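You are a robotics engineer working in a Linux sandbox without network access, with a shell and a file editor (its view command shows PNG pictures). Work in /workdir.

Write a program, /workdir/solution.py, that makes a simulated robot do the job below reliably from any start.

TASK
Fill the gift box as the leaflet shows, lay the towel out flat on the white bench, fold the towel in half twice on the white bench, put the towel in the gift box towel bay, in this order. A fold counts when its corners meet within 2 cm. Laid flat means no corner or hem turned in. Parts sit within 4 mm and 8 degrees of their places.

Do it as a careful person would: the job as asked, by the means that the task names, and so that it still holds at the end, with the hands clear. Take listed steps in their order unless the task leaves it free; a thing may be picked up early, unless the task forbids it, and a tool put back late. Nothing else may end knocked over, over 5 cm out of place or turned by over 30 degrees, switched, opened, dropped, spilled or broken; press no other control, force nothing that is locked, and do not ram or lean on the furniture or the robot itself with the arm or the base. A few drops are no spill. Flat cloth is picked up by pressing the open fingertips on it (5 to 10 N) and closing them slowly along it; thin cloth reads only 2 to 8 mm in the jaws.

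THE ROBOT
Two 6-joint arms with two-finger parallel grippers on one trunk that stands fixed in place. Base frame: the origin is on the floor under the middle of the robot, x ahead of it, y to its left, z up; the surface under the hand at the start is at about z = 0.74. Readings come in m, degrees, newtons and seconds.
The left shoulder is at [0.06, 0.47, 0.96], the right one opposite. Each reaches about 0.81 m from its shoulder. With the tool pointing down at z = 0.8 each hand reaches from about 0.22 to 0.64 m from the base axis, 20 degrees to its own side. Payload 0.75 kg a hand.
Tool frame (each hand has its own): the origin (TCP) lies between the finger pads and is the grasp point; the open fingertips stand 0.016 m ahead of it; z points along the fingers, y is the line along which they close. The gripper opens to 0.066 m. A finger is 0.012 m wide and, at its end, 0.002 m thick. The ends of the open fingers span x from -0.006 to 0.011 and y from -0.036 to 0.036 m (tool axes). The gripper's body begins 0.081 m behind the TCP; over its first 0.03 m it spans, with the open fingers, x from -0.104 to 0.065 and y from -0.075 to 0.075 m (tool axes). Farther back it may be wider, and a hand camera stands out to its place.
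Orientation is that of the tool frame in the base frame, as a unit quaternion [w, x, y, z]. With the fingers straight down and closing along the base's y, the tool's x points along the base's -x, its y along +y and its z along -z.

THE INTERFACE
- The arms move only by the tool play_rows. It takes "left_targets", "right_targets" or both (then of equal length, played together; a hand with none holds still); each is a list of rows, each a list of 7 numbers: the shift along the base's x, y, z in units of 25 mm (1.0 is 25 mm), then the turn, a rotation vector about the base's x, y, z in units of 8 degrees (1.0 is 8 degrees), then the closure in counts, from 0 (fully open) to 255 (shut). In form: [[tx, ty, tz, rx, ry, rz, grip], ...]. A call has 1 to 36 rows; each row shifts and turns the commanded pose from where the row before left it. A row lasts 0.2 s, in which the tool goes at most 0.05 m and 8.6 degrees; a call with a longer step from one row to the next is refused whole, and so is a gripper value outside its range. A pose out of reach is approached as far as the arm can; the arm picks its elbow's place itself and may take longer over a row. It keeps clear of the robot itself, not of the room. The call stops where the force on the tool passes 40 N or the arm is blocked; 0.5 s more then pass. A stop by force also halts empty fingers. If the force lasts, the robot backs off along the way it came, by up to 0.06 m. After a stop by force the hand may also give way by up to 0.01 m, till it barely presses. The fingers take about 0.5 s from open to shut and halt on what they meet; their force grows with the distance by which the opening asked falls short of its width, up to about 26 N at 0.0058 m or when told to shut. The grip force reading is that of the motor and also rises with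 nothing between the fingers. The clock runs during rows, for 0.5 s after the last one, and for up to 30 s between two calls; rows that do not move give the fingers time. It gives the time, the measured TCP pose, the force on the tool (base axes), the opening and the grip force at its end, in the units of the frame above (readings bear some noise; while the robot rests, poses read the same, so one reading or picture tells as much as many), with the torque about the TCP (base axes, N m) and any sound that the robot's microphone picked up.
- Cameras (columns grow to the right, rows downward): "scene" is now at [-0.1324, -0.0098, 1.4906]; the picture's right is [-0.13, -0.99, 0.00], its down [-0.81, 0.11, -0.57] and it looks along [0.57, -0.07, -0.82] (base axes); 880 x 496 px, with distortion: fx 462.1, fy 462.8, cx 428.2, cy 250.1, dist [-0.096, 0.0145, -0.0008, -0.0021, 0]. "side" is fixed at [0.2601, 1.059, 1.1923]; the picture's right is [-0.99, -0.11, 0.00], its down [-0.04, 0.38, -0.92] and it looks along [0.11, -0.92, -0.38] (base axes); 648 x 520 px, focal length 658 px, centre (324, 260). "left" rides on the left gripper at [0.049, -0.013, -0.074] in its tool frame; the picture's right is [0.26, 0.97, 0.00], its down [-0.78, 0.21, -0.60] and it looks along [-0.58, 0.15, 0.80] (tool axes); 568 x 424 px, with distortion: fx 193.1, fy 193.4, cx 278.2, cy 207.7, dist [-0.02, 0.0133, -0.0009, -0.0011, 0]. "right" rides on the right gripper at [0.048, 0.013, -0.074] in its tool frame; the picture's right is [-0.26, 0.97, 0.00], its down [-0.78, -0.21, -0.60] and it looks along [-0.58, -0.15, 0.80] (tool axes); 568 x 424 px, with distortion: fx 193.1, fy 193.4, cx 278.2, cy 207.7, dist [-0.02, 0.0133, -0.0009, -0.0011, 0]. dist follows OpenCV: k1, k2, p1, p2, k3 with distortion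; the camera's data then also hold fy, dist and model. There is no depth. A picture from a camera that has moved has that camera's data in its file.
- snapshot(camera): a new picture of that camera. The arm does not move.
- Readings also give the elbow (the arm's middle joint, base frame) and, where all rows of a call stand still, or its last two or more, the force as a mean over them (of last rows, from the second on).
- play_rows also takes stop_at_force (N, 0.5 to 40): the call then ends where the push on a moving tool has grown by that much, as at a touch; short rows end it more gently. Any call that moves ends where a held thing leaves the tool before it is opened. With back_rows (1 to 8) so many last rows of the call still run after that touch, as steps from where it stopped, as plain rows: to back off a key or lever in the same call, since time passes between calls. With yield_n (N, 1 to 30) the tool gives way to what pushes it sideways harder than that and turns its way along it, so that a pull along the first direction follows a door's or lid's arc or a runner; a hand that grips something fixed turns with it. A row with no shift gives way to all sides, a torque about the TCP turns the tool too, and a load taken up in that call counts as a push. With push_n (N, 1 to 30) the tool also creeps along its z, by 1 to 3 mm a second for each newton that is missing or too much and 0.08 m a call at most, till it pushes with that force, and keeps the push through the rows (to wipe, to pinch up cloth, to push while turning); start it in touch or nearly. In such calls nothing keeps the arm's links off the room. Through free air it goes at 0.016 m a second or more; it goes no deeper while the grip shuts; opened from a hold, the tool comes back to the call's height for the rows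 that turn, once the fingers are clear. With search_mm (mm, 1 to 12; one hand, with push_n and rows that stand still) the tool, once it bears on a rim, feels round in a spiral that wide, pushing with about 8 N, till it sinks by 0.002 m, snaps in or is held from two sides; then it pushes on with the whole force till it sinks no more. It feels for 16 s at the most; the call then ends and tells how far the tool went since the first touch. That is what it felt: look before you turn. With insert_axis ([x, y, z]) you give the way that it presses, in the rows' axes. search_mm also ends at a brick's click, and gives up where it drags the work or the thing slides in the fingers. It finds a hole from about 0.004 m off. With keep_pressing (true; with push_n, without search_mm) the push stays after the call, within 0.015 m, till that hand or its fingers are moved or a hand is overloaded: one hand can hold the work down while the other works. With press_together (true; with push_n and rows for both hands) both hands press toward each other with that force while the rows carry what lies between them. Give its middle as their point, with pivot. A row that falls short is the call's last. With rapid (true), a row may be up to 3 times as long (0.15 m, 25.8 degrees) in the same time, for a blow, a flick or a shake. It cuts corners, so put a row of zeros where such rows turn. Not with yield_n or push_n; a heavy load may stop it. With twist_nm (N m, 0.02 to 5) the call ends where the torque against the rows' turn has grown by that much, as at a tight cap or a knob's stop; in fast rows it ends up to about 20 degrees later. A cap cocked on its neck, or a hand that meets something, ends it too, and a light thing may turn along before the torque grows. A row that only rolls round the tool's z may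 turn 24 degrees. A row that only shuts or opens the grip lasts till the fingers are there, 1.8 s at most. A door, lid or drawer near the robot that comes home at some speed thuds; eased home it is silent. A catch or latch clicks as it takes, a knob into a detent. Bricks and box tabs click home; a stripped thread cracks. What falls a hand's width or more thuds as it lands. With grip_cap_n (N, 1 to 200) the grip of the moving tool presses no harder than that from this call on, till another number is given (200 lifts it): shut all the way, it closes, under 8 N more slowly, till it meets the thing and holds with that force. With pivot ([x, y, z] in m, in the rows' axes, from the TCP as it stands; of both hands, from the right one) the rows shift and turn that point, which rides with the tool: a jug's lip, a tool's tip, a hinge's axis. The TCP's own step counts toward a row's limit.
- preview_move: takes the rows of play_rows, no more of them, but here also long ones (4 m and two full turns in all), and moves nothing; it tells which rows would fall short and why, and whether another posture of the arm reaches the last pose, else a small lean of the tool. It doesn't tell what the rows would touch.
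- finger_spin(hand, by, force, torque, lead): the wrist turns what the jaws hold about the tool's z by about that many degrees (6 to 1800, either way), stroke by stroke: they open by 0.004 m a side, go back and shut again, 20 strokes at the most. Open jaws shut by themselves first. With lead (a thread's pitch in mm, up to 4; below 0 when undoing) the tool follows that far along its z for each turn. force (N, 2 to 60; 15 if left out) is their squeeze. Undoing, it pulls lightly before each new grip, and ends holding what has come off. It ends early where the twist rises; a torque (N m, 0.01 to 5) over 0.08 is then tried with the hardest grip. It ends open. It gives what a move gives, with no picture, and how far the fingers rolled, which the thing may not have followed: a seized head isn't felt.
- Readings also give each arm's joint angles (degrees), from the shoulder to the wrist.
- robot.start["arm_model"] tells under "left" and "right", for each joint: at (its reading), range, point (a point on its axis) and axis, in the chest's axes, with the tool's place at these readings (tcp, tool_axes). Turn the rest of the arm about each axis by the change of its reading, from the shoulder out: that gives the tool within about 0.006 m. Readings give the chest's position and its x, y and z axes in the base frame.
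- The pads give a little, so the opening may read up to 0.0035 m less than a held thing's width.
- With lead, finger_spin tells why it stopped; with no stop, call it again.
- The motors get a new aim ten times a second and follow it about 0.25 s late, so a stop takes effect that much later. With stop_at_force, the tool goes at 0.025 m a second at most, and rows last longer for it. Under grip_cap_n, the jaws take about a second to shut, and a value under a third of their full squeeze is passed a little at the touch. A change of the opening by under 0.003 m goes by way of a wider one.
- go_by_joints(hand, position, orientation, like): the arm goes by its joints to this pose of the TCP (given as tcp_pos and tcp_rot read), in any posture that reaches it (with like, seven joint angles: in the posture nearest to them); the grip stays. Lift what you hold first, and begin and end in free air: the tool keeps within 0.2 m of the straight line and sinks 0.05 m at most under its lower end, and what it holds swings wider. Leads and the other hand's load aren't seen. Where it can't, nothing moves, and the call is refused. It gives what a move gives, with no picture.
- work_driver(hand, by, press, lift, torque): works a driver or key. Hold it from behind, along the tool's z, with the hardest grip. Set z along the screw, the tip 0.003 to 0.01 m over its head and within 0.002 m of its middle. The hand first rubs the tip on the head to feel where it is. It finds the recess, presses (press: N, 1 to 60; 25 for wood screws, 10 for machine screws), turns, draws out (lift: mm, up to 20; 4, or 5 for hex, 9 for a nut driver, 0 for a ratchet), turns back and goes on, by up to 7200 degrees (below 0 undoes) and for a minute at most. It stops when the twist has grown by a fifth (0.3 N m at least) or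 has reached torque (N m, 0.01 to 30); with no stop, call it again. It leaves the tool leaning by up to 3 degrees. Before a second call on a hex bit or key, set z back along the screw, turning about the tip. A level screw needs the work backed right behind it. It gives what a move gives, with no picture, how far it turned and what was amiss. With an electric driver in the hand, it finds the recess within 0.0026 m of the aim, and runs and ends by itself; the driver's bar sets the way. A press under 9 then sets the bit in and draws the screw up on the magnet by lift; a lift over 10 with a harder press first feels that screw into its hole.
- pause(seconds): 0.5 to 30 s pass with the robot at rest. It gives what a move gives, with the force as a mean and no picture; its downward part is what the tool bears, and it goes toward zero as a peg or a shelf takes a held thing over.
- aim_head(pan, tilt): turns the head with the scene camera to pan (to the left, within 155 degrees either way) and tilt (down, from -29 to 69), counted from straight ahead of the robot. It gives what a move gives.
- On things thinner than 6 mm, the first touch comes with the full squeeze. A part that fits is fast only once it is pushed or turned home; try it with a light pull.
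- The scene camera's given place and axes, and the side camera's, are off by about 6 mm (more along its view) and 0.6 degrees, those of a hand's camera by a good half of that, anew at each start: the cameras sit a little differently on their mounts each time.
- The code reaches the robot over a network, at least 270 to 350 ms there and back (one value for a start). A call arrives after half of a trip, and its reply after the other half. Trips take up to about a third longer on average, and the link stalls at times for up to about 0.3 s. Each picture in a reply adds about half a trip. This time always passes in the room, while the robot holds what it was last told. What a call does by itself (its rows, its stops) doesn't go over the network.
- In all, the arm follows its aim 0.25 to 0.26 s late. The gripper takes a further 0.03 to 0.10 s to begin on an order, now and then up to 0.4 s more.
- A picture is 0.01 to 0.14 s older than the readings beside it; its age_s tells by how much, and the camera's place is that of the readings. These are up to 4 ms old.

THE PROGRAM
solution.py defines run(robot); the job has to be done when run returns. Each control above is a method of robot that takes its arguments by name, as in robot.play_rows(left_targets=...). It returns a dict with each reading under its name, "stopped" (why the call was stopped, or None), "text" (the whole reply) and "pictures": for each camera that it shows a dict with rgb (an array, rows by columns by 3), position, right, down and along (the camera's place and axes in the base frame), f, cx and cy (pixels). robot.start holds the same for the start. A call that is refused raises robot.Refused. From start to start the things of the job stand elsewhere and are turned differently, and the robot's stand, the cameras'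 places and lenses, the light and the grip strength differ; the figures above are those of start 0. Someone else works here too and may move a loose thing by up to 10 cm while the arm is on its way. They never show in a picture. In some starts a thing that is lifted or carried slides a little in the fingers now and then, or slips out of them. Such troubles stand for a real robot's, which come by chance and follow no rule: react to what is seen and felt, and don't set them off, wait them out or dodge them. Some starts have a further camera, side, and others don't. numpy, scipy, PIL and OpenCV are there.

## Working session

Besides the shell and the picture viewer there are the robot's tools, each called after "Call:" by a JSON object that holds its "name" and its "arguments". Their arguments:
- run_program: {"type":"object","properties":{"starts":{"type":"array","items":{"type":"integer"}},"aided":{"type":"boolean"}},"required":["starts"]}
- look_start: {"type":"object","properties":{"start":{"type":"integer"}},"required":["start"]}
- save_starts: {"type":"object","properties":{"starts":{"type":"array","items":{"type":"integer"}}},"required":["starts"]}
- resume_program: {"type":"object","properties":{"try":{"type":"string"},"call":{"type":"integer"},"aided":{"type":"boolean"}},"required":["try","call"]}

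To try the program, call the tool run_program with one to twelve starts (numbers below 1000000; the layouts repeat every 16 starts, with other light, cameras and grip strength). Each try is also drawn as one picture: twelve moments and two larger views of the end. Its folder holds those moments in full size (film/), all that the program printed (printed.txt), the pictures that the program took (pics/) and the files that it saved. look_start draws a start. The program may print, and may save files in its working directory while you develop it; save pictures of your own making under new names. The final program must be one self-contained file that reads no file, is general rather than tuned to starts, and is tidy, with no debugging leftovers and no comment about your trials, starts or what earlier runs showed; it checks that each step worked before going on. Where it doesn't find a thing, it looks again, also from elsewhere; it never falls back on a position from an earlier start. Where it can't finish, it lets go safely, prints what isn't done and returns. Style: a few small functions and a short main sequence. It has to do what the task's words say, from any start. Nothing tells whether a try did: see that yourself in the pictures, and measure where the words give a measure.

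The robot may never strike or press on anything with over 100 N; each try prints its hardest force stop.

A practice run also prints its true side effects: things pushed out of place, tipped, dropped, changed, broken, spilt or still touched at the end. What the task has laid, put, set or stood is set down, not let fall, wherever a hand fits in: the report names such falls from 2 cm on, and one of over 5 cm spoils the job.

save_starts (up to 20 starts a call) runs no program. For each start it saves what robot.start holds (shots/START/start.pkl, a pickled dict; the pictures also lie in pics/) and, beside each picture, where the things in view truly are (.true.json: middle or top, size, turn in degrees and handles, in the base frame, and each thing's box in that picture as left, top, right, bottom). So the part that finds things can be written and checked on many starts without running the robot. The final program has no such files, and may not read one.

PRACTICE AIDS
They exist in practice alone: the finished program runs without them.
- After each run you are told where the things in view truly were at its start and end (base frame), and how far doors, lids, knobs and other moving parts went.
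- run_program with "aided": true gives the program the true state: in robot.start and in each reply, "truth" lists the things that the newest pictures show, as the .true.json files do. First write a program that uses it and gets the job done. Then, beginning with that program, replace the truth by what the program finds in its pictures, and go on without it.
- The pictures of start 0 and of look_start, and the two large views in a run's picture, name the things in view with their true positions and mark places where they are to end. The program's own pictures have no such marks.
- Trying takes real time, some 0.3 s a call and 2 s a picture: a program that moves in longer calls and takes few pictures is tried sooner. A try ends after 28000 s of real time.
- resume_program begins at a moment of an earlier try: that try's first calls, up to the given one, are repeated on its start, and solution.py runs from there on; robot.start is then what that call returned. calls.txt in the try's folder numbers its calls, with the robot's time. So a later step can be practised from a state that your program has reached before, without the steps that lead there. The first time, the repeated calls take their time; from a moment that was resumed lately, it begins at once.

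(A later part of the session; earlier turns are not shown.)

```bash
cd /workdir && ls . src dev runs && wc -l src/*.py dev/*.py && cat build.py && cat src/00_head.py src/05_job.py src/10_geometry.py
```

```text
.:
build.py
dev
pics
runs
shots
solution.py
src
start0
v

dev:
base0.py
built.py
e_items.py
fit_box.py
fit_err.py
fit_fingers.py
fit_play.py
handerr.pkl
harness.py
lib.py
t_scene.py
util.py

runs:
002_start0
003_start0
003_start1
003_start10
003_start11
003_start2
003_start3
003_start4
003_start5
003_start6
003_start7
003_start8
003_start9
004_start0
004_start5
004_start6
005_start0
006_start0
007_start0

src:
00_head.py
05_job.py
10_geometry.py
20_view.py
30_things.py
40_robot.py
45_bench.py
50_parts.py
   11 src/00_head.py
   45 src/05_job.py
   89 src/10_geometry.py
  157 src/20_view.py
  227 src/30_things.py
  190 src/40_robot.py
  182 src/45_bench.py
  207 src/50_parts.py
   50 dev/base0.py
  529 dev/built.py
   14 dev/e_items.py
   74 dev/fit_box.py
   24 dev/fit_err.py
   39 dev/fit_fingers.py
   20 dev/fit_play.py
   51 dev/harness.py
   10 dev/lib.py
   13 dev/t_scene.py
   32 dev/util.py
 1964 total
"""python3 build.py dev/exp.py [checkpoint.pkl]  |  python3 build.py final"""
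import sys, glob, base64, zlib, pickle
src=''.join(open(f).read() for f in sorted(glob.glob('/workdir/src/*.py')))
if sys.argv[1]=='final':
    src=''.join(l for l in src.splitlines(True) if '# DEBUG' not in l).rstrip()+'\n'
else:
    st=base64.b64encode(zlib.compress(open(sys.argv[2],'rb').read())).decode() if len(sys.argv)>2 else ''
    if st: print('resume at call',pickle.load(open(sys.argv[2],'rb'))['n'])
    src+=f'STATE={st!r}\nQUIET=False\n'+open('/workdir/dev/harness.py').read()+open(sys.argv[1]).read()
compile(src,'solution.py','exec'); open('/workdir/solution.py','w').write(src)
"""Fills the gift box, lays the towel flat, folds it twice and puts it in the box's towel bay."""
import functools
import itertools
import math
from dataclasses import dataclass

import cv2
import numpy as np
from scipy.optimize import least_squares
from scipy.spatial.transform import Rotation

# ---------------------------------------------------------------- the things of the job

BENCH = 0.74
BOX_HALF, BOX_HEIGHT, BOX_WALL = (0.165, 0.133), 0.036, 0.0035
BOX_FLOOR, INSERT_TOP, DIVIDER = 0.005, 0.024, (0.0215, 0.026)
BAY_MIDDLE = np.array([-0.07, 0.0, BOX_FLOOR])
TRAY_HALF, TRAY_HEIGHT = (0.135, 0.105), 0.022
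BOX_COLOUR, TRAY_COLOUR, TOWEL_COLOUR = (1, 14, 0.38), (34, 7, 0.45), (186, 18, 0.22)


@dataclass(frozen=True)
class Kind:
    """A part: its colour, its sections (radius, from, to), the height it is held at and its pocket in the box."""
    name: str
    colour: tuple
    sections: tuple
    held_at: float
    pocket: tuple

    @property
    def radius(self):
        return self.sections[0][0]

    @property
    def height(self):
        return self.sections[-1][2]


BOTTLE = ((0.015, 0.0, 0.061), (0.010, 0.066, 0.082))
LEAFLET = (  # in the leaflet's order; pockets in the box's axes, x from the towel bay toward the pockets
    Kind("body wash bottle", (131, 25, 0.22), BOTTLE, 0.052, (0.130, 0.031)),
    Kind("shampoo bottle", (212, 12, 0.36), BOTTLE, 0.052, (0.130, 0.093)),
    Kind("bath oil bottle", (46, 7, 0.40), BOTTLE, 0.052, (0.130, -0.093)),
    Kind("lotion bottle", (341, 11, 0.20), BOTTLE, 0.052, (0.130, -0.031)),
    Kind("candle tin", (25, 5.5, 0.50), ((0.023, 0.0, 0.042),), 0.034, (0.062, -0.085)),
    Kind("hand cream jar", None, ((0.021, 0.0, 0.046),), 0.036, (0.062, 0.0)),
    Kind("bath salt jar", (261, 20, 0.25), ((0.021, 0.0, 0.052),), 0.042, (0.062, 0.085)),
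)
POCKET_PLAY = 0.001


class Trouble(Exception):
    """A step could not be done."""


# ---------------------------------------------------------------- geometry of the arms

SIDE = {"left": 1.0, "right": -1.0}
UPPER_ARM, UPPER_ARM_BEND, FOREARM, WRIST_TO_TCP = 0.30594, 11.31, 0.3, 0.2
JOINT_RANGE = np.array([[-170, 170], [-95, 67.5], [14, 168], [-160, 160], [-98, 120], [-168, 168]])
FLANGE = np.array([[0, 0, 1.0], [0, 1, 0], [-1, 0, 0]])
UP = np.array([0, 0, 1.0])


def rot(axis, degrees):
    c, s = math.cos(math.radians(degrees)), math.sin(math.radians(degrees))
    if axis == "x":
        return np.array([[1, 0, 0], [0, c, -s], [0, s, c]])
    if axis == "y":
        return np.array([[c, 0, s], [0, 1, 0], [-s, 0, c]])
    return np.array([[c, -s, 0], [s, c, 0], [0, 0, 1]])


def turned(rotvec_degrees):
    return cv2.Rodrigues(np.radians(np.asarray(rotvec_degrees, float)))[0]


def turn_between(a, b):
    """The rotation vector, in degrees and base axes, that takes orientation a to b."""
    return np.degrees(Rotation.from_matrix(b @ a.T).as_rotvec())


def unit(v):
    return v / np.maximum(np.linalg.norm(v, axis=-1, keepdims=True), 1e-12)


def length(v):
    return float(np.linalg.norm(v))


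def bearing(v):
    return math.degrees(math.atan2(v[1], v[0]))


def wrap(degrees, period=360):
    return (degrees + period / 2) % period - period / 2


def at(xy, z):
    return np.array([xy[0], xy[1], z], float)


def tool(heading, lean=0.0, roll=0.0):
    """Fingers down, leaning toward `heading`; with no roll they close level and across it."""
    return rot("z", heading) @ rot("y", -lean) @ np.diag([-1.0, 1, -1]) @ rot("z", roll)


def shoulder(hand):
    return np.array([0.06, 0.47 * SIDE[hand], 0.96])


def forward(hand, q):
    """The tool's position and orientation at the six joint angles q."""
    mirror = -SIDE[hand]
    waist = rot("z", mirror * q[0])
    elbow = shoulder(hand) + UPPER_ARM * (waist @ rot("y", q[1] + UPPER_ARM_BEND))[:, 2]
    forearm = waist @ rot("y", q[1] + q[2] - 90)
    flange = forearm @ rot("x", mirror * q[3]) @ rot("y", q[4]) @ rot("x", mirror * q[5])
    return elbow + FOREARM * forearm[:, 0] + WRIST_TO_TCP * flange[:, 0], flange @ FLANGE


def inverse(hand, position, orientation):
    """The joint angles for a tool pose; a pose too far away gives the stretched arm."""
    mirror = -SIDE[hand]
    wrist = position - WRIST_TO_TCP * orientation[:, 2] - shoulder(hand)
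    span = min(length(wrist), UPPER_ARM + FOREARM - 1e-6)
    at_shoulder = math.acos((UPPER_ARM ** 2 + span ** 2 - FOREARM ** 2) / (2 * UPPER_ARM * span))
    at_elbow = math.acos((UPPER_ARM ** 2 + FOREARM ** 2 - span ** 2) / (2 * UPPER_ARM * FOREARM))
    lift = math.degrees(math.atan2(length(wrist[:2]), wrist[2]) - at_shoulder) - UPPER_ARM_BEND
    elbow = 180 - math.degrees(at_elbow) + UPPER_ARM_BEND
    w = (rot("z", bearing(wrist)) @ rot("y", lift + elbow - 90)).T @ orientation @ FLANGE.T
    twist, roll = bearing((-w[2, 0], w[1, 0])), bearing((w[0, 2], w[0, 1]))
    bend = math.degrees(math.acos(max(-1.0, min(1.0, w[0, 0]))))
    if abs(twist) > 120:
        twist, bend, roll = wrap(twist + 180), -bend, wrap(roll + 180)
    return np.array([mirror * bearing(wrist), lift, elbow, mirror * twist, bend, mirror * roll])


def joint_margin(hand, position, orientation):
    """Degrees left to the nearest joint limit; below zero, the pose is out of reach."""
    q = inverse(hand, position, orientation)
    return min((q - JOINT_RANGE[:, 0]).min(), (JOINT_RANGE[:, 1] - q).min())
```

```bash
cd /workdir && cat src/20_view.py src/30_things.py
```

```text
# ---------------------------------------------------------------- pictures

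class View:
    """A picture with its camera; `axes` holds the picture's right, down and viewing direction as columns."""

    def __init__(self, picture):
        self.rgb = np.asarray(picture["rgb"])
        self.eye = np.array(picture["position"], float)
        self.axes = np.array([picture["right"], picture["down"], picture["along"]], float).T
        self.given = (self.eye, self.axes)
        self.lens = np.array([[picture["f"], 0, picture["cx"]],
                              [0, picture.get("fy", picture["f"]), picture["cy"]], [0, 0, 1.0]])
        self.dist = np.array(picture.get("dist", np.zeros(5)), float)

    def project(self, points):
        c = (np.asarray(points, float) - self.eye) @ self.axes
        depth = np.maximum(c[..., 2], 1e-3)
        x, y = c[..., 0] / depth, c[..., 1] / depth
        k1, k2, p1, p2, _ = self.dist
        r2 = np.minimum(x * x + y * y, 4.0)
        gain = 1 + k1 * r2 + k2 * r2 * r2
        u = x * gain + 2 * p1 * x * y + p2 * (r2 + 2 * x * x)
        v = y * gain + p1 * (r2 + 2 * y * y) + 2 * p2 * x * y
        return np.stack([self.lens[0, 0] * u + self.lens[0, 2], self.lens[1, 1] * v + self.lens[1, 2]], -1)

    def rays(self, pixels):
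        flat = cv2.undistortPoints(np.asarray(pixels, float).reshape(-1, 1, 2), self.lens, self.dist)[:, 0]
        return unit(np.c_[flat, np.ones(len(flat))] @ self.axes.T).reshape(np.shape(pixels)[:-1] + (3,))

    def on_level(self, pixels, z):
        rays = self.rays(pixels)
        return self.eye + rays * ((z - self.eye[2]) / np.minimum(rays[..., 2:], -1e-3))

    def sample(self, image, pixels, outside=0.0):
        """The image's values at these pixels, interpolated."""
        flat = np.clip(np.asarray(pixels, np.float32).reshape(-1, 2), -9, 9999)
        grid = np.pad(flat, ((0, -len(flat) % 1024), (0, 0))).reshape(-1, 1024, 2)
        values = cv2.remap(image.astype(np.float32, copy=False), grid, None, cv2.INTER_LINEAR,
                           borderValue=(outside,) * 4)
        return values.reshape((-1,) + image.shape[2:])[:len(flat)].reshape(np.shape(pixels)[:-1] + image.shape[2:])

    def covered_by(self, *bodies):
        """The mask of what the convex hulls of these point sets hide."""
        mask = np.zeros(self.rgb.shape[:2], np.uint8)
        for points in bodies:
            ahead = points[(points - self.eye) @ self.axes[:, 2] > 0.01]
            if len(ahead) > 2:
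                hull = cv2.convexHull(np.clip(self.project(ahead), -3000, 3000).round().astype(np.int32))
                cv2.fillConvexPoly(mask, hull, 1)
        return mask > 0

    def colours(self):
        """The smoothed picture, balanced so that the lit bench is 1 in each channel."""
        smooth = cv2.GaussianBlur(self.rgb.astype(np.float32), (0, 0), 0.7)
        pixels = smooth[::3, ::3].reshape(-1, 3)
        plain = pixels[pixels.min(1) > 0.68 * pixels.max(1)]
        level = plain.min(1)
        white = np.median(plain[level >= np.percentile(level, 80)], axis=0) if len(plain) else smooth.max((0, 1))
        return smooth / np.maximum(white, 1).astype(np.float32)

    def hsv(self):
        return cv2.cvtColor(cv2.GaussianBlur(self.colours, (0, 0), 0.6), cv2.COLOR_RGB2HSV)

    def likeness(self, colour):
        """From 0 to 1, how much each pixel has the colour (hue, hue tolerance, least saturation)."""
        hue, tolerance, saturation = colour
        h, s, v = np.moveaxis(self.hsv, -1, 0)
        return (np.clip(2 - 2 * np.abs(wrap(h - hue)) / (1.33 * tolerance), 0, 1)
                * np.clip(2.5 * s / saturation - 2, 0, 1) * np.clip((s * v - 0.04) / 0.03, 0, 1))

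    def robot_mask(self):
        """The robot's own black parts."""
        dark = (self.hsv[..., 2] < 0.36) & (self.hsv[..., 1] * self.hsv[..., 2] < 0.06)
        return grown(opened(dark, 3), 2)


def disc(radius):
    return cv2.getStructuringElement(cv2.MORPH_ELLIPSE, (2 * radius + 1,) * 2)


def grown(mask, radius):
    return cv2.dilate(mask.astype(np.uint8), disc(radius)) > 0


def opened(mask, radius):
    return cv2.morphologyEx(mask.astype(np.uint8), cv2.MORPH_OPEN, disc(radius)) > 0


def closed(mask, radius):
    return cv2.morphologyEx(mask.astype(np.uint8), cv2.MORPH_CLOSE, disc(radius)) > 0


def blobs(mask, least=1):
    """The mask's connected parts, the largest first."""
    count, labels, stats, _ = cv2.connectedComponentsWithStats(mask.astype(np.uint8))
    order = sorted(range(1, count), key=lambda k: -stats[k, cv2.CC_STAT_AREA])
    return [labels == k for k in order[:12] if stats[k, cv2.CC_STAT_AREA] >= least]


def pixels_of(mask):
    return np.argwhere(mask)[:, ::-1].astype(float)


def image_normals(view, points, tangents, outward):
    """Where outline points fall in the picture, and the outline's outward normals there."""
    pixels = view.project(points)
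    normals = unit((view.project(points + 1e-4 * tangents) - pixels)[..., ::-1] * [-1, 1])
    sign = np.sign(((view.project(points + 1e-4 * outward) - pixels) * normals).sum(-1, keepdims=True))
    return pixels, normals * sign


def find_edges(view, image, outline, reach, hidden, least):
    """Looks across a model outline for edges: in a grey image brighter outside, in a colour image of any kind.

    Returns the edge pixels, their normals and which of them are trustworthy."""
    pixels, normals = image_normals(view, *outline)
    steps = np.arange(-reach - 1.5, reach + 1.6, 0.5)
    profile = view.sample(image, pixels[:, None] + steps[:, None] * normals[:, None], np.nan)
    rise = profile[:, 4:] - profile[:, :-4]
    rise = np.nan_to_num(np.linalg.norm(rise, axis=2) if rise.ndim == 3 else rise)
    steps, rows = steps[2:-2], np.arange(len(pixels))
    peak = 1 + np.argmax((rise * np.exp(-0.5 * (steps / reach) ** 2))[:, 1:-1], 1)
    before, best, after = rise[rows, peak - 1], rise[rows, peak], rise[rows, peak + 1]
    shift = np.clip(0.5 * (before - after) / np.minimum(before - 2 * best + after, -1e-6), -1, 1)
    edges = pixels + (steps[peak] + 0.5 * shift)[:, None] * normals
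    good = (best > least) & np.isfinite(profile.reshape(len(pixels), -1)).all(1)
    return edges, normals, good & (view.sample(hidden, edges, 1.0) + view.sample(hidden, pixels, 1.0) == 0)


def fit_outline(view, image, outline_at, spread, reaches, hidden, least):
    """Fits the parameters of outline_at(x, x0) to the edges; `spread` is their prior about zero.

    The outline is laid out at x0 and carried along to x. Returns x, the share of the visible outline
    that lies on an edge, and the edges found (index, pixel, normal)."""
    x, spread = np.zeros(len(spread)), np.asarray(spread, float)
    for reach in reaches:
        start = x.copy()
        edges, normals, good = find_edges(view, image, outline_at(x, start), reach, hidden, least)

        def misses(y):
            return ((view.project(outline_at(y, start)[0][good]) - edges[good]) * normals[good]).sum(1)

        for _ in range(3):
            miss = misses(x)
            slopes = np.stack([(misses(x + step) - miss) / 0.01 for step in 0.01 * np.diag(spread)], 1)
            weight = 1 / (1 + (4 * miss / reach) ** 2)
            x = x - spread * np.linalg.solve((slopes.T * weight) @ slopes + np.eye(len(x)),
                                             slopes.T @ (weight * miss) + x / spread)
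    on_edge = np.flatnonzero(good)[np.abs(misses(x)) < 1.0]
    points = outline_at(x, start)[0]
    visible = np.count_nonzero(view.sample(hidden, view.project(points), 1.0) == 0)
    return x, len(on_edge) / max(visible, 12), (points[on_edge], edges[on_edge], normals[on_edge])


# ---------------------------------------------------------------- finding the box and the parts

@dataclass
class Frame:
    """Where a rigid thing is: the middle of its underside, and its axes as columns."""
    origin: np.ndarray
    axes: np.ndarray

    def place(self, points):
        return self.origin + np.asarray(points, float) @ self.axes.T

    def local(self, points):
        return (points - self.origin) @ self.axes

    def moved(self, x):
        """Shifted by x[:3] and turned by x[3:] degrees, both in its own axes."""
        return Frame(self.place(x[:3]), self.axes @ turned(x[3:]))

    @property
    def heading(self):
        return bearing(self.axes[:, 0])


def level_frame(xy, heading=0.0, z=BENCH):
    return Frame(at(xy, z), rot("z", heading))


def ring(count, start=0.0, end=2 * math.pi):
    angles = start + (end - start) * (np.arange(count) + 0.5) / count
    return np.stack([np.cos(angles), np.sin(angles), 0 * angles], 1)


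def box_outline(eye):
    """The box's edges between dark and light as seen from `eye`: points, tangents, ways to the light side."""
    points, outward = [], []
    for kind in LEAFLET:
        points.append(at(kind.pocket, INSERT_TOP) + (kind.radius + POCKET_PLAY) * ring(24))
        outward.append(ring(24))
    a, b = BOX_HALF[0] - BOX_WALL, BOX_HALF[1] - BOX_WALL
    for x0, x1, y, floor, light in ((-BOX_HALF[0], *BOX_HALF, 0.0, 1), (-a, DIVIDER[0], b, BOX_FLOOR, -1),
                                    (DIVIDER[1], a, b, INSERT_TOP, -1)):
        corners = np.array([(x0, -y), (x1, -y), (x1, y), (x0, y), (x0, -y)])
        for p, q in zip(corners, corners[1:]):
            normal = light * np.cross(unit(at(q - p, 0)), UP)
            z = floor if (eye[:2] - p) @ normal[:2] > 0 else BOX_HEIGHT
            points.append(at(p, z) + np.linspace(0.08, 0.92, 16)[:, None] * at(q - p, 0))
            outward.append(np.tile(normal, (16, 1)))
    outward = np.vstack(outward)
    return np.vstack(points), np.cross(outward, UP), outward


def part_outline(kind, eye):
    """A part's silhouette and the rim of its upper end as seen from `eye`, in its own axes."""
    facing, pieces = math.atan2(eye[1], eye[0]), []
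    for number, (radius, low, high) in enumerate(kind.sections):
        half = math.acos(min(radius / max(length(eye[:2]), 1e-6), 1.0))
        for side in ring(2, facing - 2 * half, facing + 2 * half):
            heights = np.linspace(low + 0.003, high - 0.002, round((high - low) / 0.006))
            pieces += [(radius * side + z * UP, UP, side) for z in heights]
        if number == 0:
            near = ring(14, facing - half, facing + half)
            pieces += [(radius * n + low * UP, np.cross(n, UP), n - UP) for n in near]
        if number == len(kind.sections) - 1:
            pieces += [(radius * n + high * UP, np.cross(n, UP), n) for n in ring(round(radius * 1200))]
    return tuple(np.array(column) for column in zip(*pieces))


def part_hull(kind, frame, margin=0.0):
    return frame.place(np.vstack([(radius + margin) * ring(12) + z * UP
                                  for radius, low, high in kind.sections for z in (low, high + margin)]))


def block_hull(frame, half, height, margin=0.0):
    x, y = half[0] + margin, half[1] + margin
    return frame.place(list(itertools.product((-x, x), (-y, y), (0, height + margin))))


def fit_frame(view, image, guess, outline, spread, reaches, hidden, least):
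    """Refines a frame by its outline(eye); returns it, the share of the outline found, and the edges."""
    @functools.lru_cache(1)
    def laid_out(x0):
        return outline(guess.moved(np.array(x0)).local(view.eye))

    def outline_at(x, x0):
        frame, (points, tangents, outward) = guess.moved(x), laid_out(tuple(x0))
        return frame.place(points), tangents @ frame.axes.T, outward @ frame.axes.T

    x, share, (points, pixels, normals) = fit_outline(view, image, outline_at, spread, reaches, hidden, least)
    frame = guess.moved(x)
    return frame, share, (frame.local(points), pixels, normals)


def fit_box(view, guess, spread, reaches, hidden=False):
    return fit_frame(view, view.colours[..., 1], guess, box_outline, spread, reaches, view.robot_mask | hidden, 0.1)


def part_image(view, kind):
    """The picture in which a part's edges are sought: its colours, and how like the part's they are."""
    shades = np.sqrt(np.maximum(view.colours, 0))
    return shades if kind.colour is None else np.dstack([shades, 0.12 * view.likeness(kind.colour)])


def fit_part(view, kind, guess, spread, hidden=False, reaches=(4, 3, 2, 2)):
    return fit_frame(view, part_image(view, kind), guess, functools.partial(part_outline, kind), spread, reaches,
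                     hidden | np.zeros(view.rgb.shape[:2], bool), 0.02)


def part_scores(view, kind, frames, hidden=False):
    """How well a part's outline and colour show at each of these frames, from 0 to 1."""
    points, tangents, outward = part_outline(kind, frames[len(frames) // 2].local(view.eye))
    origins, axes = np.array([f.origin for f in frames]), np.array([f.axes.T for f in frames])
    pixels, normals = image_normals(view, origins[:, None] + points @ axes, tangents @ axes, outward @ axes)
    shades = np.sqrt(np.maximum(view.colours, 0))
    across = np.stack([view.sample(shades, pixels + k * normals) for k in (-3, -1, 1, 3)])
    step = np.linalg.norm(across[2] - across[1], axis=-1)
    ramp = np.linalg.norm(across[3] - across[0], axis=-1)
    score = np.clip(np.minimum(step, 1.7 * step - 0.45 * ramp) / 0.05, 0, 1)
    if kind.colour is None:
        score *= view.sample(view.hsv[..., 1] < 0.16, pixels - 3 * normals)
    else:
        like = view.likeness(kind.colour)
        inside, outside = view.sample(like, pixels - 2 * normals), view.sample(like, pixels + 2 * normals)
        score = 0.4 * score + 0.6 * inside * (1 - 0.6 * outside)
    seen = view.sample(hidden | np.zeros(view.rgb.shape[:2], bool), pixels, 1.0) == 0
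    return (score * seen).sum(1) / np.maximum(seen.sum(1), 0.6 * len(points))


def search_part(view, kind, guess, reach, step, hidden=False):
    """The best of the places around `guess`, shifted level, and its score."""
    shifts = np.arange(-reach, reach + step / 2, step)
    frames = [Frame(guess.origin + [x, y, 0], guess.axes) for x in shifts for y in shifts]
    scores = part_scores(view, kind, frames, hidden)
    return frames[int(np.argmax(scores))], float(scores.max())


class Plan:
    """A grid on the bench as seen from above: rows run along x, columns along y."""
    CELL, CORNER, SHAPE = 0.0025, np.array([0.12, -0.78]), (330, 624)

    @classmethod
    def cells(cls, xy):
        """As picture coordinates: column, row."""
        return ((np.asarray(xy)[..., :2] - cls.CORNER) / cls.CELL)[..., ::-1]

    @classmethod
    def places(cls, cells):
        return cls.CORNER + np.asarray(cells, float)[..., ::-1] * cls.CELL

    @classmethod
    def grid(cls):
        return cls.places(np.stack(np.meshgrid(np.arange(cls.SHAPE[1]), np.arange(cls.SHAPE[0])), -1))

    @classmethod
    def of(cls, view, image, z=BENCH):
        """The image as it would lie on the level z."""
        return view.sample(image, view.project(np.dstack([cls.grid(), np.full(cls.SHAPE, z)])))

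    @classmethod
    def area(cls, points):
        """The mask of these points' convex hull."""
        mask = np.zeros(cls.SHAPE, np.uint8)
        cv2.fillConvexPoly(mask, cv2.convexHull(cls.cells(points).round().astype(np.int32)), 1)
        return mask > 0


def find_box(view, hidden=False):
    """The box anywhere on the bench, or None."""
    red = Plan.of(view, view.likeness(BOX_COLOUR), BENCH + 0.8 * BOX_HEIGHT)
    red = cv2.resize(red, None, fx=0.5, fy=0.5, interpolation=cv2.INTER_AREA)
    offsets = (np.stack(np.meshgrid(np.arange(-48, 49), np.arange(-48, 49), indexing="ij"), -1)) * 2 * Plan.CELL
    found = []
    for heading in range(0, 360, 5):
        x, y = np.moveaxis(offsets @ rot("z", heading)[:2, :2], -1, 0)
        depth = np.minimum(BOX_HALF[0] - np.abs(x), BOX_HALF[1] - np.abs(y))
        walls = (np.abs(depth) < 0.008) | ((depth > 0) & (np.abs(x - np.mean(DIVIDER)) < 0.008))
        match = cv2.filter2D(red, -1, np.where(walls, 1.0, -0.15 * (depth > 0)).astype(np.float32),
                             borderType=cv2.BORDER_CONSTANT)
        _, score, _, cell = cv2.minMaxLoc(match)
        found.append((score, heading, Plan.places(2 * np.array(cell) + 0.5)))
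    fits = [fit_box(view, level_frame(xy, heading), (0.01, 0.01, 0.004, 0.4, 0.4, 4), (6, 4, 3, 2), hidden)
            for _, heading, xy in sorted(found, key=lambda f: -f[0])[:3]]
    best = max(fits, key=lambda fit: fit[1])
    return best if best[1] > 0.55 else None


def bench_mask(view):
    """The part of the plan that is the white bench, with whatever stands on it."""
    hsv = Plan.of(view, view.hsv)
    pale = opened((hsv[..., 2] > 0.62) & (hsv[..., 1] < 0.11), 2)
    middle = Plan.area(np.array([(0.3, -0.15), (0.3, 0.2), (0.6, 0.2), (0.6, -0.15)]))
    return Plan.area(Plan.places(pixels_of(max(blobs(pale), key=lambda part: (part & middle).sum()))))


def bright_discs(view, radius, z):
    """For each place of the plan, how much a pale disc on the level z stands out there on all sides."""
    grey = cv2.GaussianBlur(Plan.of(view, view.colours.min(2), z), (0, 0), 0.8)
    total = np.zeros(Plan.SHAPE, np.float32)
    for way in ring(20)[:, :2] / Plan.CELL:
        inside, outside = (np.roll(grey, np.round(r * way).astype(int), (0, 1)) for r in (radius - 0.005, radius + 0.005))
        total += np.clip((inside - outside) / 0.05, -1, 1) * (inside > 0.6) / 20
    return total


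def part_candidates(view, kind, allowed):
    """Places of the plan where a part may be: patches of its colour, or for a white one, its bright lid."""
    if kind.colour is None:
        evidence = bright_discs(view, kind.radius, BENCH + kind.height) * allowed
    else:
        evidence = cv2.GaussianBlur(Plan.of(view, view.likeness(kind.colour), BENCH + kind.height / 2) * allowed,
                                    (0, 0), 5)
    for _ in range(5):
        _, peak, _, cell = cv2.minMaxLoc(evidence)
        if peak < 0.1:
            return
        cv2.circle(evidence, cell, 16, 0, -1)
        yield Plan.places(cell)


def find_standing(view, kind, allowed, hidden=False):
    """An upright part anywhere in the allowed part of the plan: its frame and score."""
    found = [search_part(view, kind, level_frame(xy), 0.021 if kind.colour else 0.006, 0.003, hidden)
             for xy in part_candidates(view, kind, allowed)]
    if not found:
        return None, 0.0
    return search_part(view, kind, max(found, key=lambda f: f[1])[0], 0.003, 0.001, hidden)
```

```bash
cd /workdir && cat src/40_robot.py src/45_bench.py
```

```text
# ---------------------------------------------------------------- moving the robot

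FULL_GAP, FINGERTIP, PAD_MIDDLE = 0.066, 0.016, 0.003
DEAD_BAND = np.array([0.24, 0.5, 0.45, 0.14, 0.12, 0.25])  # degrees by which friction lets each joint trail
PARKED = {"left": Frame(np.array([0.25, 0.62, 1.02]), tool(30)), "right": Frame(np.array([0.24, -0.66, 1.02]), tool(-30))}


class Arm:
    """One arm: its last readings, and the errors of its joints' zeros and of its camera's mount."""

    def __init__(self, hand, reply):
        self.hand, self.closure = hand, 0
        self.offsets, self.mount, self.slack = np.zeros(6), np.zeros(6), np.zeros(6)
        self.read(reply)

    def read(self, reply):
        w, x, y, z = reply[self.hand + "_tcp_rot"]
        self.reading = Frame(np.array(reply[self.hand + "_tcp_pos"]), Rotation.from_quat([x, y, z, w]).as_matrix())
        self.joints = np.delete(reply[self.hand + "_joint angles"], 2)
        self.gap, self.force = reply[self.hand + "_finger_gap"], np.array(reply[self.hand + "_force"])

    def corrected(self, read, joints, mount=np.zeros(6)):
        """Where a frame that rides on the gripper truly is."""
        (p, r), (true_p, true_r) = forward(self.hand, joints), forward(self.hand, joints + self.offsets)
        return Frame(true_p + true_r @ (r.T @ (read.origin - p) + mount[:3]), true_r @ turned(mount[3:]) @ r.T @ read.axes)

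    @property
    def pose(self):
        return self.corrected(self.reading, self.joints)

    def solve(self, pose):
        return inverse(self.hand, pose.origin, pose.axes)

    def reaches(self, pose, margin=0.0):
        return joint_margin(self.hand, pose.origin, pose.axes) > margin

    def azimuth(self, position):
        return bearing(position[:2] - shoulder(self.hand)[:2])

    def between(self, a, b, share):
        """A pose on the straight way from a to b; a wide turn goes the way that the wrist allows."""
        if length(turn_between(a.axes, b.axes)) > 100:
            middle = Frame((a.origin + b.origin) / 2, forward(self.hand, (self.solve(a) + self.solve(b)) / 2)[1])
            a, b, share = (a, middle, 2 * share) if share < 0.5 else (middle, b, 2 * share - 1)
        return Frame(a.origin + share * (b.origin - a.origin), turned(share * turn_between(a.axes, b.axes)) @ a.axes)

    def aims(self, poses):
        """The joint aims from here through these poses, each led by the friction that it has to overcome."""
        rest, slack = self.solve(self.pose), self.slack
        aims = [rest + slack]
        for pose in poses:
            q = self.solve(pose)
            moves = np.abs(q - rest) > 0.03
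            slack = np.where(moves, DEAD_BAND * np.sign(q - rest), slack)
            rest = np.where(moves, q, rest)
            aims.append(q + slack)
        return aims

    def rows(self, aims, closures):
        steps = [forward(self.hand, q - self.offsets) for q in aims]
        return [[*((q - p) / 0.025).tolist(), *(turn_between(r, s) / 8).tolist(), int(closure)]
                for (p, r), (q, s), closure in zip(steps, steps[1:], closures)]


def shifted(pose, shift):
    return Frame(pose.origin + shift, pose.axes)


def at_height(pose, z):
    return Frame(at(pose.origin, z), pose.axes)


def closure_for(gap):
    return round(255 * (1 - min(max(gap / FULL_GAP, 0), 1)))


class Robot:
    """The robot in true coordinates."""

    def __init__(self, controls):
        self.controls = controls
        self.arms = {hand: Arm(hand, controls.start) for hand in SIDE}
        self.left, self.right = self.arms["left"], self.arms["right"]
        self.head_error = np.zeros(6)

    def call(self, control, **arguments):
        reply = getattr(self.controls, control)(**arguments)
        for arm in self.arms.values():
            arm.read(reply)
        return reply["stopped"]

    def move(self, ways, speed=0.17, turn_rate=32.0, settle=0, gap=None, may_stop=False, **options):
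        """Takes each arm through its list of poses, all in step. With `gap`, the fingers go there on the way."""
        ways = {arm: [arm.pose] + list(way) for arm, way in ways.items()}
        spans = np.max([[max(length(b.origin - a.origin) / speed, length(turn_between(a.axes, b.axes)) / turn_rate, 1e-3)
                         for a, b in zip(way, way[1:])] for way in ways.values()], axis=0)
        steps = np.minimum(np.arange(1, math.ceil(spans.sum() / 0.2) + 2), 2)
        clock = np.cumsum(np.minimum(steps, steps[::-1]), dtype=float)
        marks = np.interp(clock / clock[-1] * spans.sum(), np.r_[0, np.cumsum(spans)], np.arange(len(spans) + 1))
        marks = np.r_[marks, [marks[-1]] * settle]
        plans = {}
        for arm, way in ways.items():
            legs = np.minimum(marks.astype(int), len(spans) - 1)
            poses = [arm.between(way[leg], way[leg + 1], mark - leg) for leg, mark in zip(legs, marks)]
            if not all(arm.reaches(pose, -2.4) for pose in poses[len(poses) // 4:]):
                raise Trouble(f"a pose is out of the {arm.hand} arm's reach")
            goal = arm.closure if gap is None else closure_for(gap)
            plans[arm] = arm.aims(poses), np.linspace(arm.closure, goal, len(poses) + 1)[1:].round()
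        stopped = self.play(plans, **options)
        if stopped and not may_stop:
            raise Trouble(f"the move was stopped ({stopped})")
        return stopped

    def play(self, plans, **options):
        rows = {arm: arm.rows(*plan) for arm, plan in plans.items()}
        count = len(next(iter(rows.values())))
        for first in range(0, count, 36):
            stopped = self.call("play_rows", **{arm.hand + "_targets": r[first:first + 36] for arm, r in rows.items()},
                                **options)
            last = min(first + 36, count)
            for arm, (aims, closures) in plans.items():
                arm.closure = closures[last - 1]
                arm.slack = np.clip(aims[last] - arm.solve(arm.pose), -DEAD_BAND, DEAD_BAND) * (not stopped)
            if stopped:
                return stopped
        return None

    def grip(self, arms, gap, rows=1, **options):
        """Takes the fingers of these arms to a gap, over so many rows."""
        goal, targets = closure_for(gap), {}
        for arm in arms:
            closures = np.linspace(arm.closure, goal, rows + 1)[1:].round()
            targets[arm.hand + "_targets"] = [[0, 0, 0, 0, 0, 0, int(c)] for c in (*closures, goal)]
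            arm.closure = goal
        return self.call("play_rows", **targets, **options)

    def settle_at(self, goals, tolerance=0.001, tries=4, **options):
        """Brings the arms to these poses as nearly as their friction allows."""
        for _ in range(tries):
            ways = {arm: [goal] for arm, goal in goals.items() if length(goal.origin - arm.pose.origin) > tolerance}
            if not ways:
                return
            self.move(ways, speed=0.06, **options)

    def travel(self, arm, goal, level, **options):
        """Up to the level, across, and down to the goal."""
        here = arm.pose
        way = [at_height(pose, max(level, pose.origin[2])) for pose in (here, goal)]
        self.move({arm: way + [goal]}, **options)

    def park(self, *arms):
        """Takes the arms up and out of the scene camera's view."""
        ways = {arm: [self.lifted(arm), PARKED[arm.hand]] for arm in arms or self.arms.values()
                if length(arm.pose.origin - PARKED[arm.hand].origin) > 0.03}
        if ways:
            self.move(ways, speed=0.2)

    @staticmethod
    def lifted(arm):
        return at_height(arm.pose, max(arm.pose.origin[2], BENCH + 0.14))

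    def look(self, camera):
        view = View(self.controls.snapshot(camera=camera)["pictures"][camera])
        view.camera, view.joints = camera, self.arms[camera].joints if camera in self.arms else None
        return self.aligned(view)

    def aligned(self, view):
        """Gives the view its camera's true place, as far as that is known."""
        if view.camera in self.arms:
            arm = self.arms[view.camera]
            camera = arm.corrected(Frame(*view.given), view.joints, arm.mount)
        else:
            camera = Frame(*view.given).moved(self.head_error)
        view.eye, view.axes = camera.origin, camera.axes
        return view


def gripper_points(hand, gap):
    """Points on the gripper's underside and flanks, in tool axes."""
    points = []
    for back in (0, 0.008, 0.018, 0.03, 0.042, 0.055, 0.07, 0.085):
        for x in (-0.003 - 0.15 * back, 0.003, 0.008 + 0.2 * back):
            for y in np.linspace(gap / 2, gap / 2 + min(0.002 + 0.43 * back, 0.035), 3):
                points += [(x, y, FINGERTIP - back), (x, -y, FINGERTIP - back)]
    points += itertools.product(np.linspace(-0.04, 0.04, 5), np.linspace(-0.075, 0.075, 9), [-0.081])
    points += itertools.product((-0.104, -0.08, -0.06), (-0.025, 0, 0.025), [-0.081])
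    points += itertools.product((0.038, 0.052, 0.066), -0.013 * SIDE[hand] + np.array([-0.015, 0, 0.015]), (-0.07, -0.09))
    return np.array(points)


# ---------------------------------------------------------------- what is on the bench

FINGER_EDGES = (  # of the right hand's open fingers as its camera sees them, in mm: from, to, outward
    ((-1.8, 33, 16), (-5.8, 33, -25), (-1, -1, 0)), ((7.5, 35, 16), (13.4, 47, -12), (1, 1, 0)),
    ((-2, 33, 16.4), (7.5, 33, 16.4), (0, -1, 1)), ((-0.9, -33, 16), (-9.3, -33, -25), (-1, 1, 0)),
    ((7.8, -35, 16), (13.5, -47, -12), (1, -1, 0)), ((-2, -33, 15.2), (7.5, -33, 15.2), (0, 1, 1)))
HEAD = {"pan": 0, "tilt": 46}


class Bench:
    """Where things were last seen."""

    def __init__(self):
        self.box, self.front = None, None
        self.area = self.tray = self.towel = np.zeros(Plan.SHAPE, bool)
        self.parts, self.packed = {}, set()

    def pocket(self, kind):
        return Frame(self.box.place(at(kind.pocket, BOX_FLOOR)), self.box.axes)

    def standing(self):
        return {**self.parts, **{kind: self.pocket(kind) for kind in self.packed}}

    def hulls(self, without=None):
        return [part_hull(kind, frame, 0.002) for kind, frame in self.standing().items() if kind != without]

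    def heights(self, without=None):
        """The height above the bench of whatever stands at each place of the plan."""
        heights = np.maximum(TRAY_HEIGHT * self.tray, 0.085 * self.towel).astype(np.float32)
        x, y, _ = np.moveaxis(self.box.local(np.dstack([Plan.grid(), np.full(Plan.SHAPE, BENCH)])), -1, 0)
        depth = np.minimum(BOX_HALF[0] - np.abs(x), BOX_HALF[1] - np.abs(y))
        wall = (depth < 0.005) | (np.abs(x - np.mean(DIVIDER)) < 0.003)
        box = np.where(wall, BOX_HEIGHT, np.where(x > DIVIDER[1], INSERT_TOP, BOX_FLOOR))
        heights = np.where(depth > -0.001, box, heights).astype(np.float32)
        for kind, frame in self.standing().items():
            if kind != without:
                hull = part_hull(kind, frame)
                heights[Plan.area(hull)] = hull[:, 2].max() - BENCH
        return heights


class Obstacles:
    """A height map, widened by several margins."""
    MARGINS = (1, 3, 5, 8)

    def __init__(self, heights):
        self.maps = [BENCH + cv2.dilate(heights, disc(margin)) for margin in self.MARGINS]

    def tops(self, points, grade):
        column, row = np.clip(Plan.cells(points).round().astype(int), 0, np.array(Plan.SHAPE[::-1]) - 1).T
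        return self.maps[grade][row, column]

    def room(self, points, headroom=0.002):
        """By how many of the margins these points keep clear: 0 if they don't."""
        return sum(bool(np.all(points[:, 2] - self.tops(points, grade) > headroom)) for grade in range(len(self.maps)))

    def level(self, arm, start, goal, points):
        """The least height of the TCP at which these points of the tool pass over all on the way."""
        lifts = []
        for share in np.linspace(0, 1, 25):
            pose = at_height(arm.between(start, goal, share), 0.0)
            placed = pose.place(points)
            lifts.append((self.tops(placed, -1) - placed[:, 2]).max())
        return max(lifts) + 0.014


def survey(robot, bench):
    """Looks over the bench for the box, the tray, the towel and the parts; returns the view."""
    robot.park()
    view = robot.look("scene")
    found = find_box(view, view.covered_by(*(part_hull(kind, bench.pocket(kind), 0.003) for kind in bench.packed)))
    if found is None:
        raise Trouble("the gift box is not to be seen")
    bench.box = level_frame(found[0].origin, found[0].heading)
    bench.area = bench_mask(view)
    bench.front = Plan.grid()[bench.area & (np.abs(Plan.grid()[..., 1]) < 0.1)][:, 0].min()
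    for name, colour, z in (("tray", TRAY_COLOUR, 0.015), ("towel", TOWEL_COLOUR, 0.02)):
        parts = blobs(opened((Plan.of(view, view.likeness(colour), BENCH + z) > 0.5) & grown(bench.area, 8), 2), 900)
        setattr(bench, name, Plan.area(Plan.places(pixels_of(parts[0]))) if parts else np.zeros(Plan.SHAPE, bool))
    allowed = bench.area & (Plan.grid()[..., 0] < bench.front + 0.56) & ~Plan.area(block_hull(bench.box, BOX_HALF, 0))
    bench.parts = {}
    for kind in sorted(set(LEAFLET) - bench.packed, key=lambda kind: (kind.colour is None, kind.name)):
        hidden = view.covered_by(*bench.hulls()) if kind.colour is None else False
        frame, score = find_standing(view, kind, allowed & ~bench.tray if kind.name == "candle tin" else allowed, hidden)
        if score > (0.5 if kind.colour else 0.68):
            bench.parts[kind] = frame
    return view


def finger_shift(arm, view):
    """How far the hand's camera sits from where it is given, judged by the open fingers; None if unclear."""
    pose, pieces = arm.pose, []
    for line in np.array(FINGER_EDGES, float) * [0.001, -0.001 * SIDE[arm.hand], 0.001]:
        for share in np.linspace(0.2, 0.85, 12 if length(line[1] - line[0]) > 0.02 else 4):
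            pieces.append((line[0] + share * (line[1] - line[0]), unit(line[1] - line[0]), unit(line[2])))
    outline, image = tuple(np.array(column) for column in zip(*pieces)), np.sqrt(np.clip(view.colours.max(2), 0, 0.5))
    frame, share, _ = fit_frame(view, image, pose, lambda eye: outline, (0.003,) * 3 + (1e-4,) * 3, (14, 10, 6, 3, 2),
                                np.zeros(image.shape), 0.04)
    return arm.mount[:3] - pose.local(frame.origin) if share > 0.7 else None


def viewing_poses(arm, bench):
    """Poses in varied postures from which the hand's camera sees the box and, from the left, the parts."""
    middle = bench.box.origin
    if arm.hand == "right":
        ways = [(middle[:2] + shift, turn, lean, z) for shift, turn, lean, z in (
            ((-0.08, -0.05), -35, 5, 0.93), ((-0.02, 0.05), 55, 10, 0.9), ((-0.06, 0.12), -70, -5, 0.9))]
        ways.append(((0.36, -0.04), -95, 20, 0.9))
    else:
        ways = [((0.52, 0.1), -65, 20, 0.9), ((0.33, -0.05), 0, 10, 0.9), ((0.32, 0.16), 0, 10, 0.97)]
    poses = [Frame(at(xy, z), tool(arm.azimuth(np.array(xy)) + turn, lean)) for xy, turn, lean, z in ways]
    return [pose for pose in poses if arm.reaches(pose)]


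def adjust(robot, sightings, things, fingers):
    """Finds the errors of joints and cameras, and the things' places, that best explain all the sightings."""
    spread = np.concatenate([[0.005] * 3 + [0.5] * 3] + [[1.5] * 6 + [0.003] * 3 + [0.3] * 3] * 2 + [[0.02, 0.02, 3]] * len(things))
    first = dict(things)

    def misses(x):
        robot.head_error, robot.left.offsets, robot.left.mount, robot.right.offsets, robot.right.mount = (
            (x * spread)[:30].reshape(5, 6))
        for name, (dx, dy, turn) in zip(first, (x * spread)[30:].reshape(-1, 3)):
            things[name] = level_frame(first[name].origin[:2] + (dx, dy), first[name].heading + turn * (name == "box"))
        terms = [x] + [(arm.mount[:3] - shift) / 0.0008 for arm, shift in fingers.items()]
        for view, seen in sightings:
            robot.aligned(view)
            for name, (points, pixels, normals) in seen.items():
                miss = ((view.project(things[name].place(points)) - pixels) * normals).sum(1)
                terms.append(np.arcsinh(miss / 0.5) * min(1.0, math.sqrt(80 / len(miss))))
        return np.concatenate(terms)

    return float(np.median(np.abs(misses(least_squares(misses, np.zeros(len(spread)), max_nfev=25).x))))


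def calibrate(robot, bench):
    """Brings both arms and the three cameras into agreement by looking at the box and the parts from each."""
    views, fingers = [survey(robot, bench)], {}
    for arm in (robot.right, robot.left):
        shifts = []
        for pose in viewing_poses(arm, bench):
            robot.travel(arm, pose, BENCH + 0.16, settle=1, gap=FULL_GAP)
            views.append(robot.look(arm.hand))
            shifts += [shift for shift in [finger_shift(arm, views[-1])] if shift is not None]
        if shifts:
            fingers[arm] = np.median(shifts, axis=0)
            arm.mount = np.r_[fingers[arm], 0, 0, 0]
        robot.park(arm)
    things = {"box": bench.box, **bench.parts}
    survey(robot, bench)
    if length(bench.box.origin - things["box"].origin) > 0.004 or abs(wrap(bench.box.heading - things["box"].heading)) > 1.5:
        raise Trouble("the gift box was moved while it was looked at")
    things = {name: frame for name, frame in things.items()
              if name == "box" or name in bench.parts and length(bench.parts[name].origin - frame.origin) < 0.004}
    for rough in (True, False):
        sightings = [(view, things_in(robot.aligned(view), bench, things, rough)) for view in views]
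        miss = adjust(robot, sightings, things, fingers)
    if miss > 0.8 or sum("box" in seen for _, seen in sightings) < len(views) - 2:
        raise Trouble("the cameras' views do not agree")
    bench.box = things.pop("box")
    survey(robot, bench)


def things_in(view, bench, things, rough):
    """The edges of the box and, once the errors are roughly known, of the parts in this view."""
    hulls = {name: part_hull(name, frame, 0.008 if rough else 0.003) for name, frame in things.items() if name != "box"}
    hidden, seen = view.covered_by(*hulls.values()), {}
    _, share, edges = fit_box(view, things["box"], (0.01, 0.01, 0.01, 2, 2, 2), (14, 14, 10, 7, 4, 3, 2)[0 if rough else 3:], hidden)
    if share > 0.6 and len(edges[0]) > 60:
        seen["box"] = edges
    for kind in () if rough else hulls:
        away = length(things[kind].origin - view.eye)
        if kind.colour and (away < 0.3 or view.camera == "scene"):
            nearer = [hull for other, hull in hulls.items() if length(things[other].origin - view.eye) < away]
            hidden = view.robot_mask | view.covered_by(*nearer)
            guess, score = search_part(view, kind, things[kind], 0.006, 0.0015, hidden)
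            frame, share, (points, pixels, normals) = fit_part(view, kind, guess, (0.002,) * 3 + (0.5,) * 3, hidden)
            if score > 0.6 and share > 0.6 and len(points) > 25:
                seen[kind] = (points, pixels, normals)
    return seen
```

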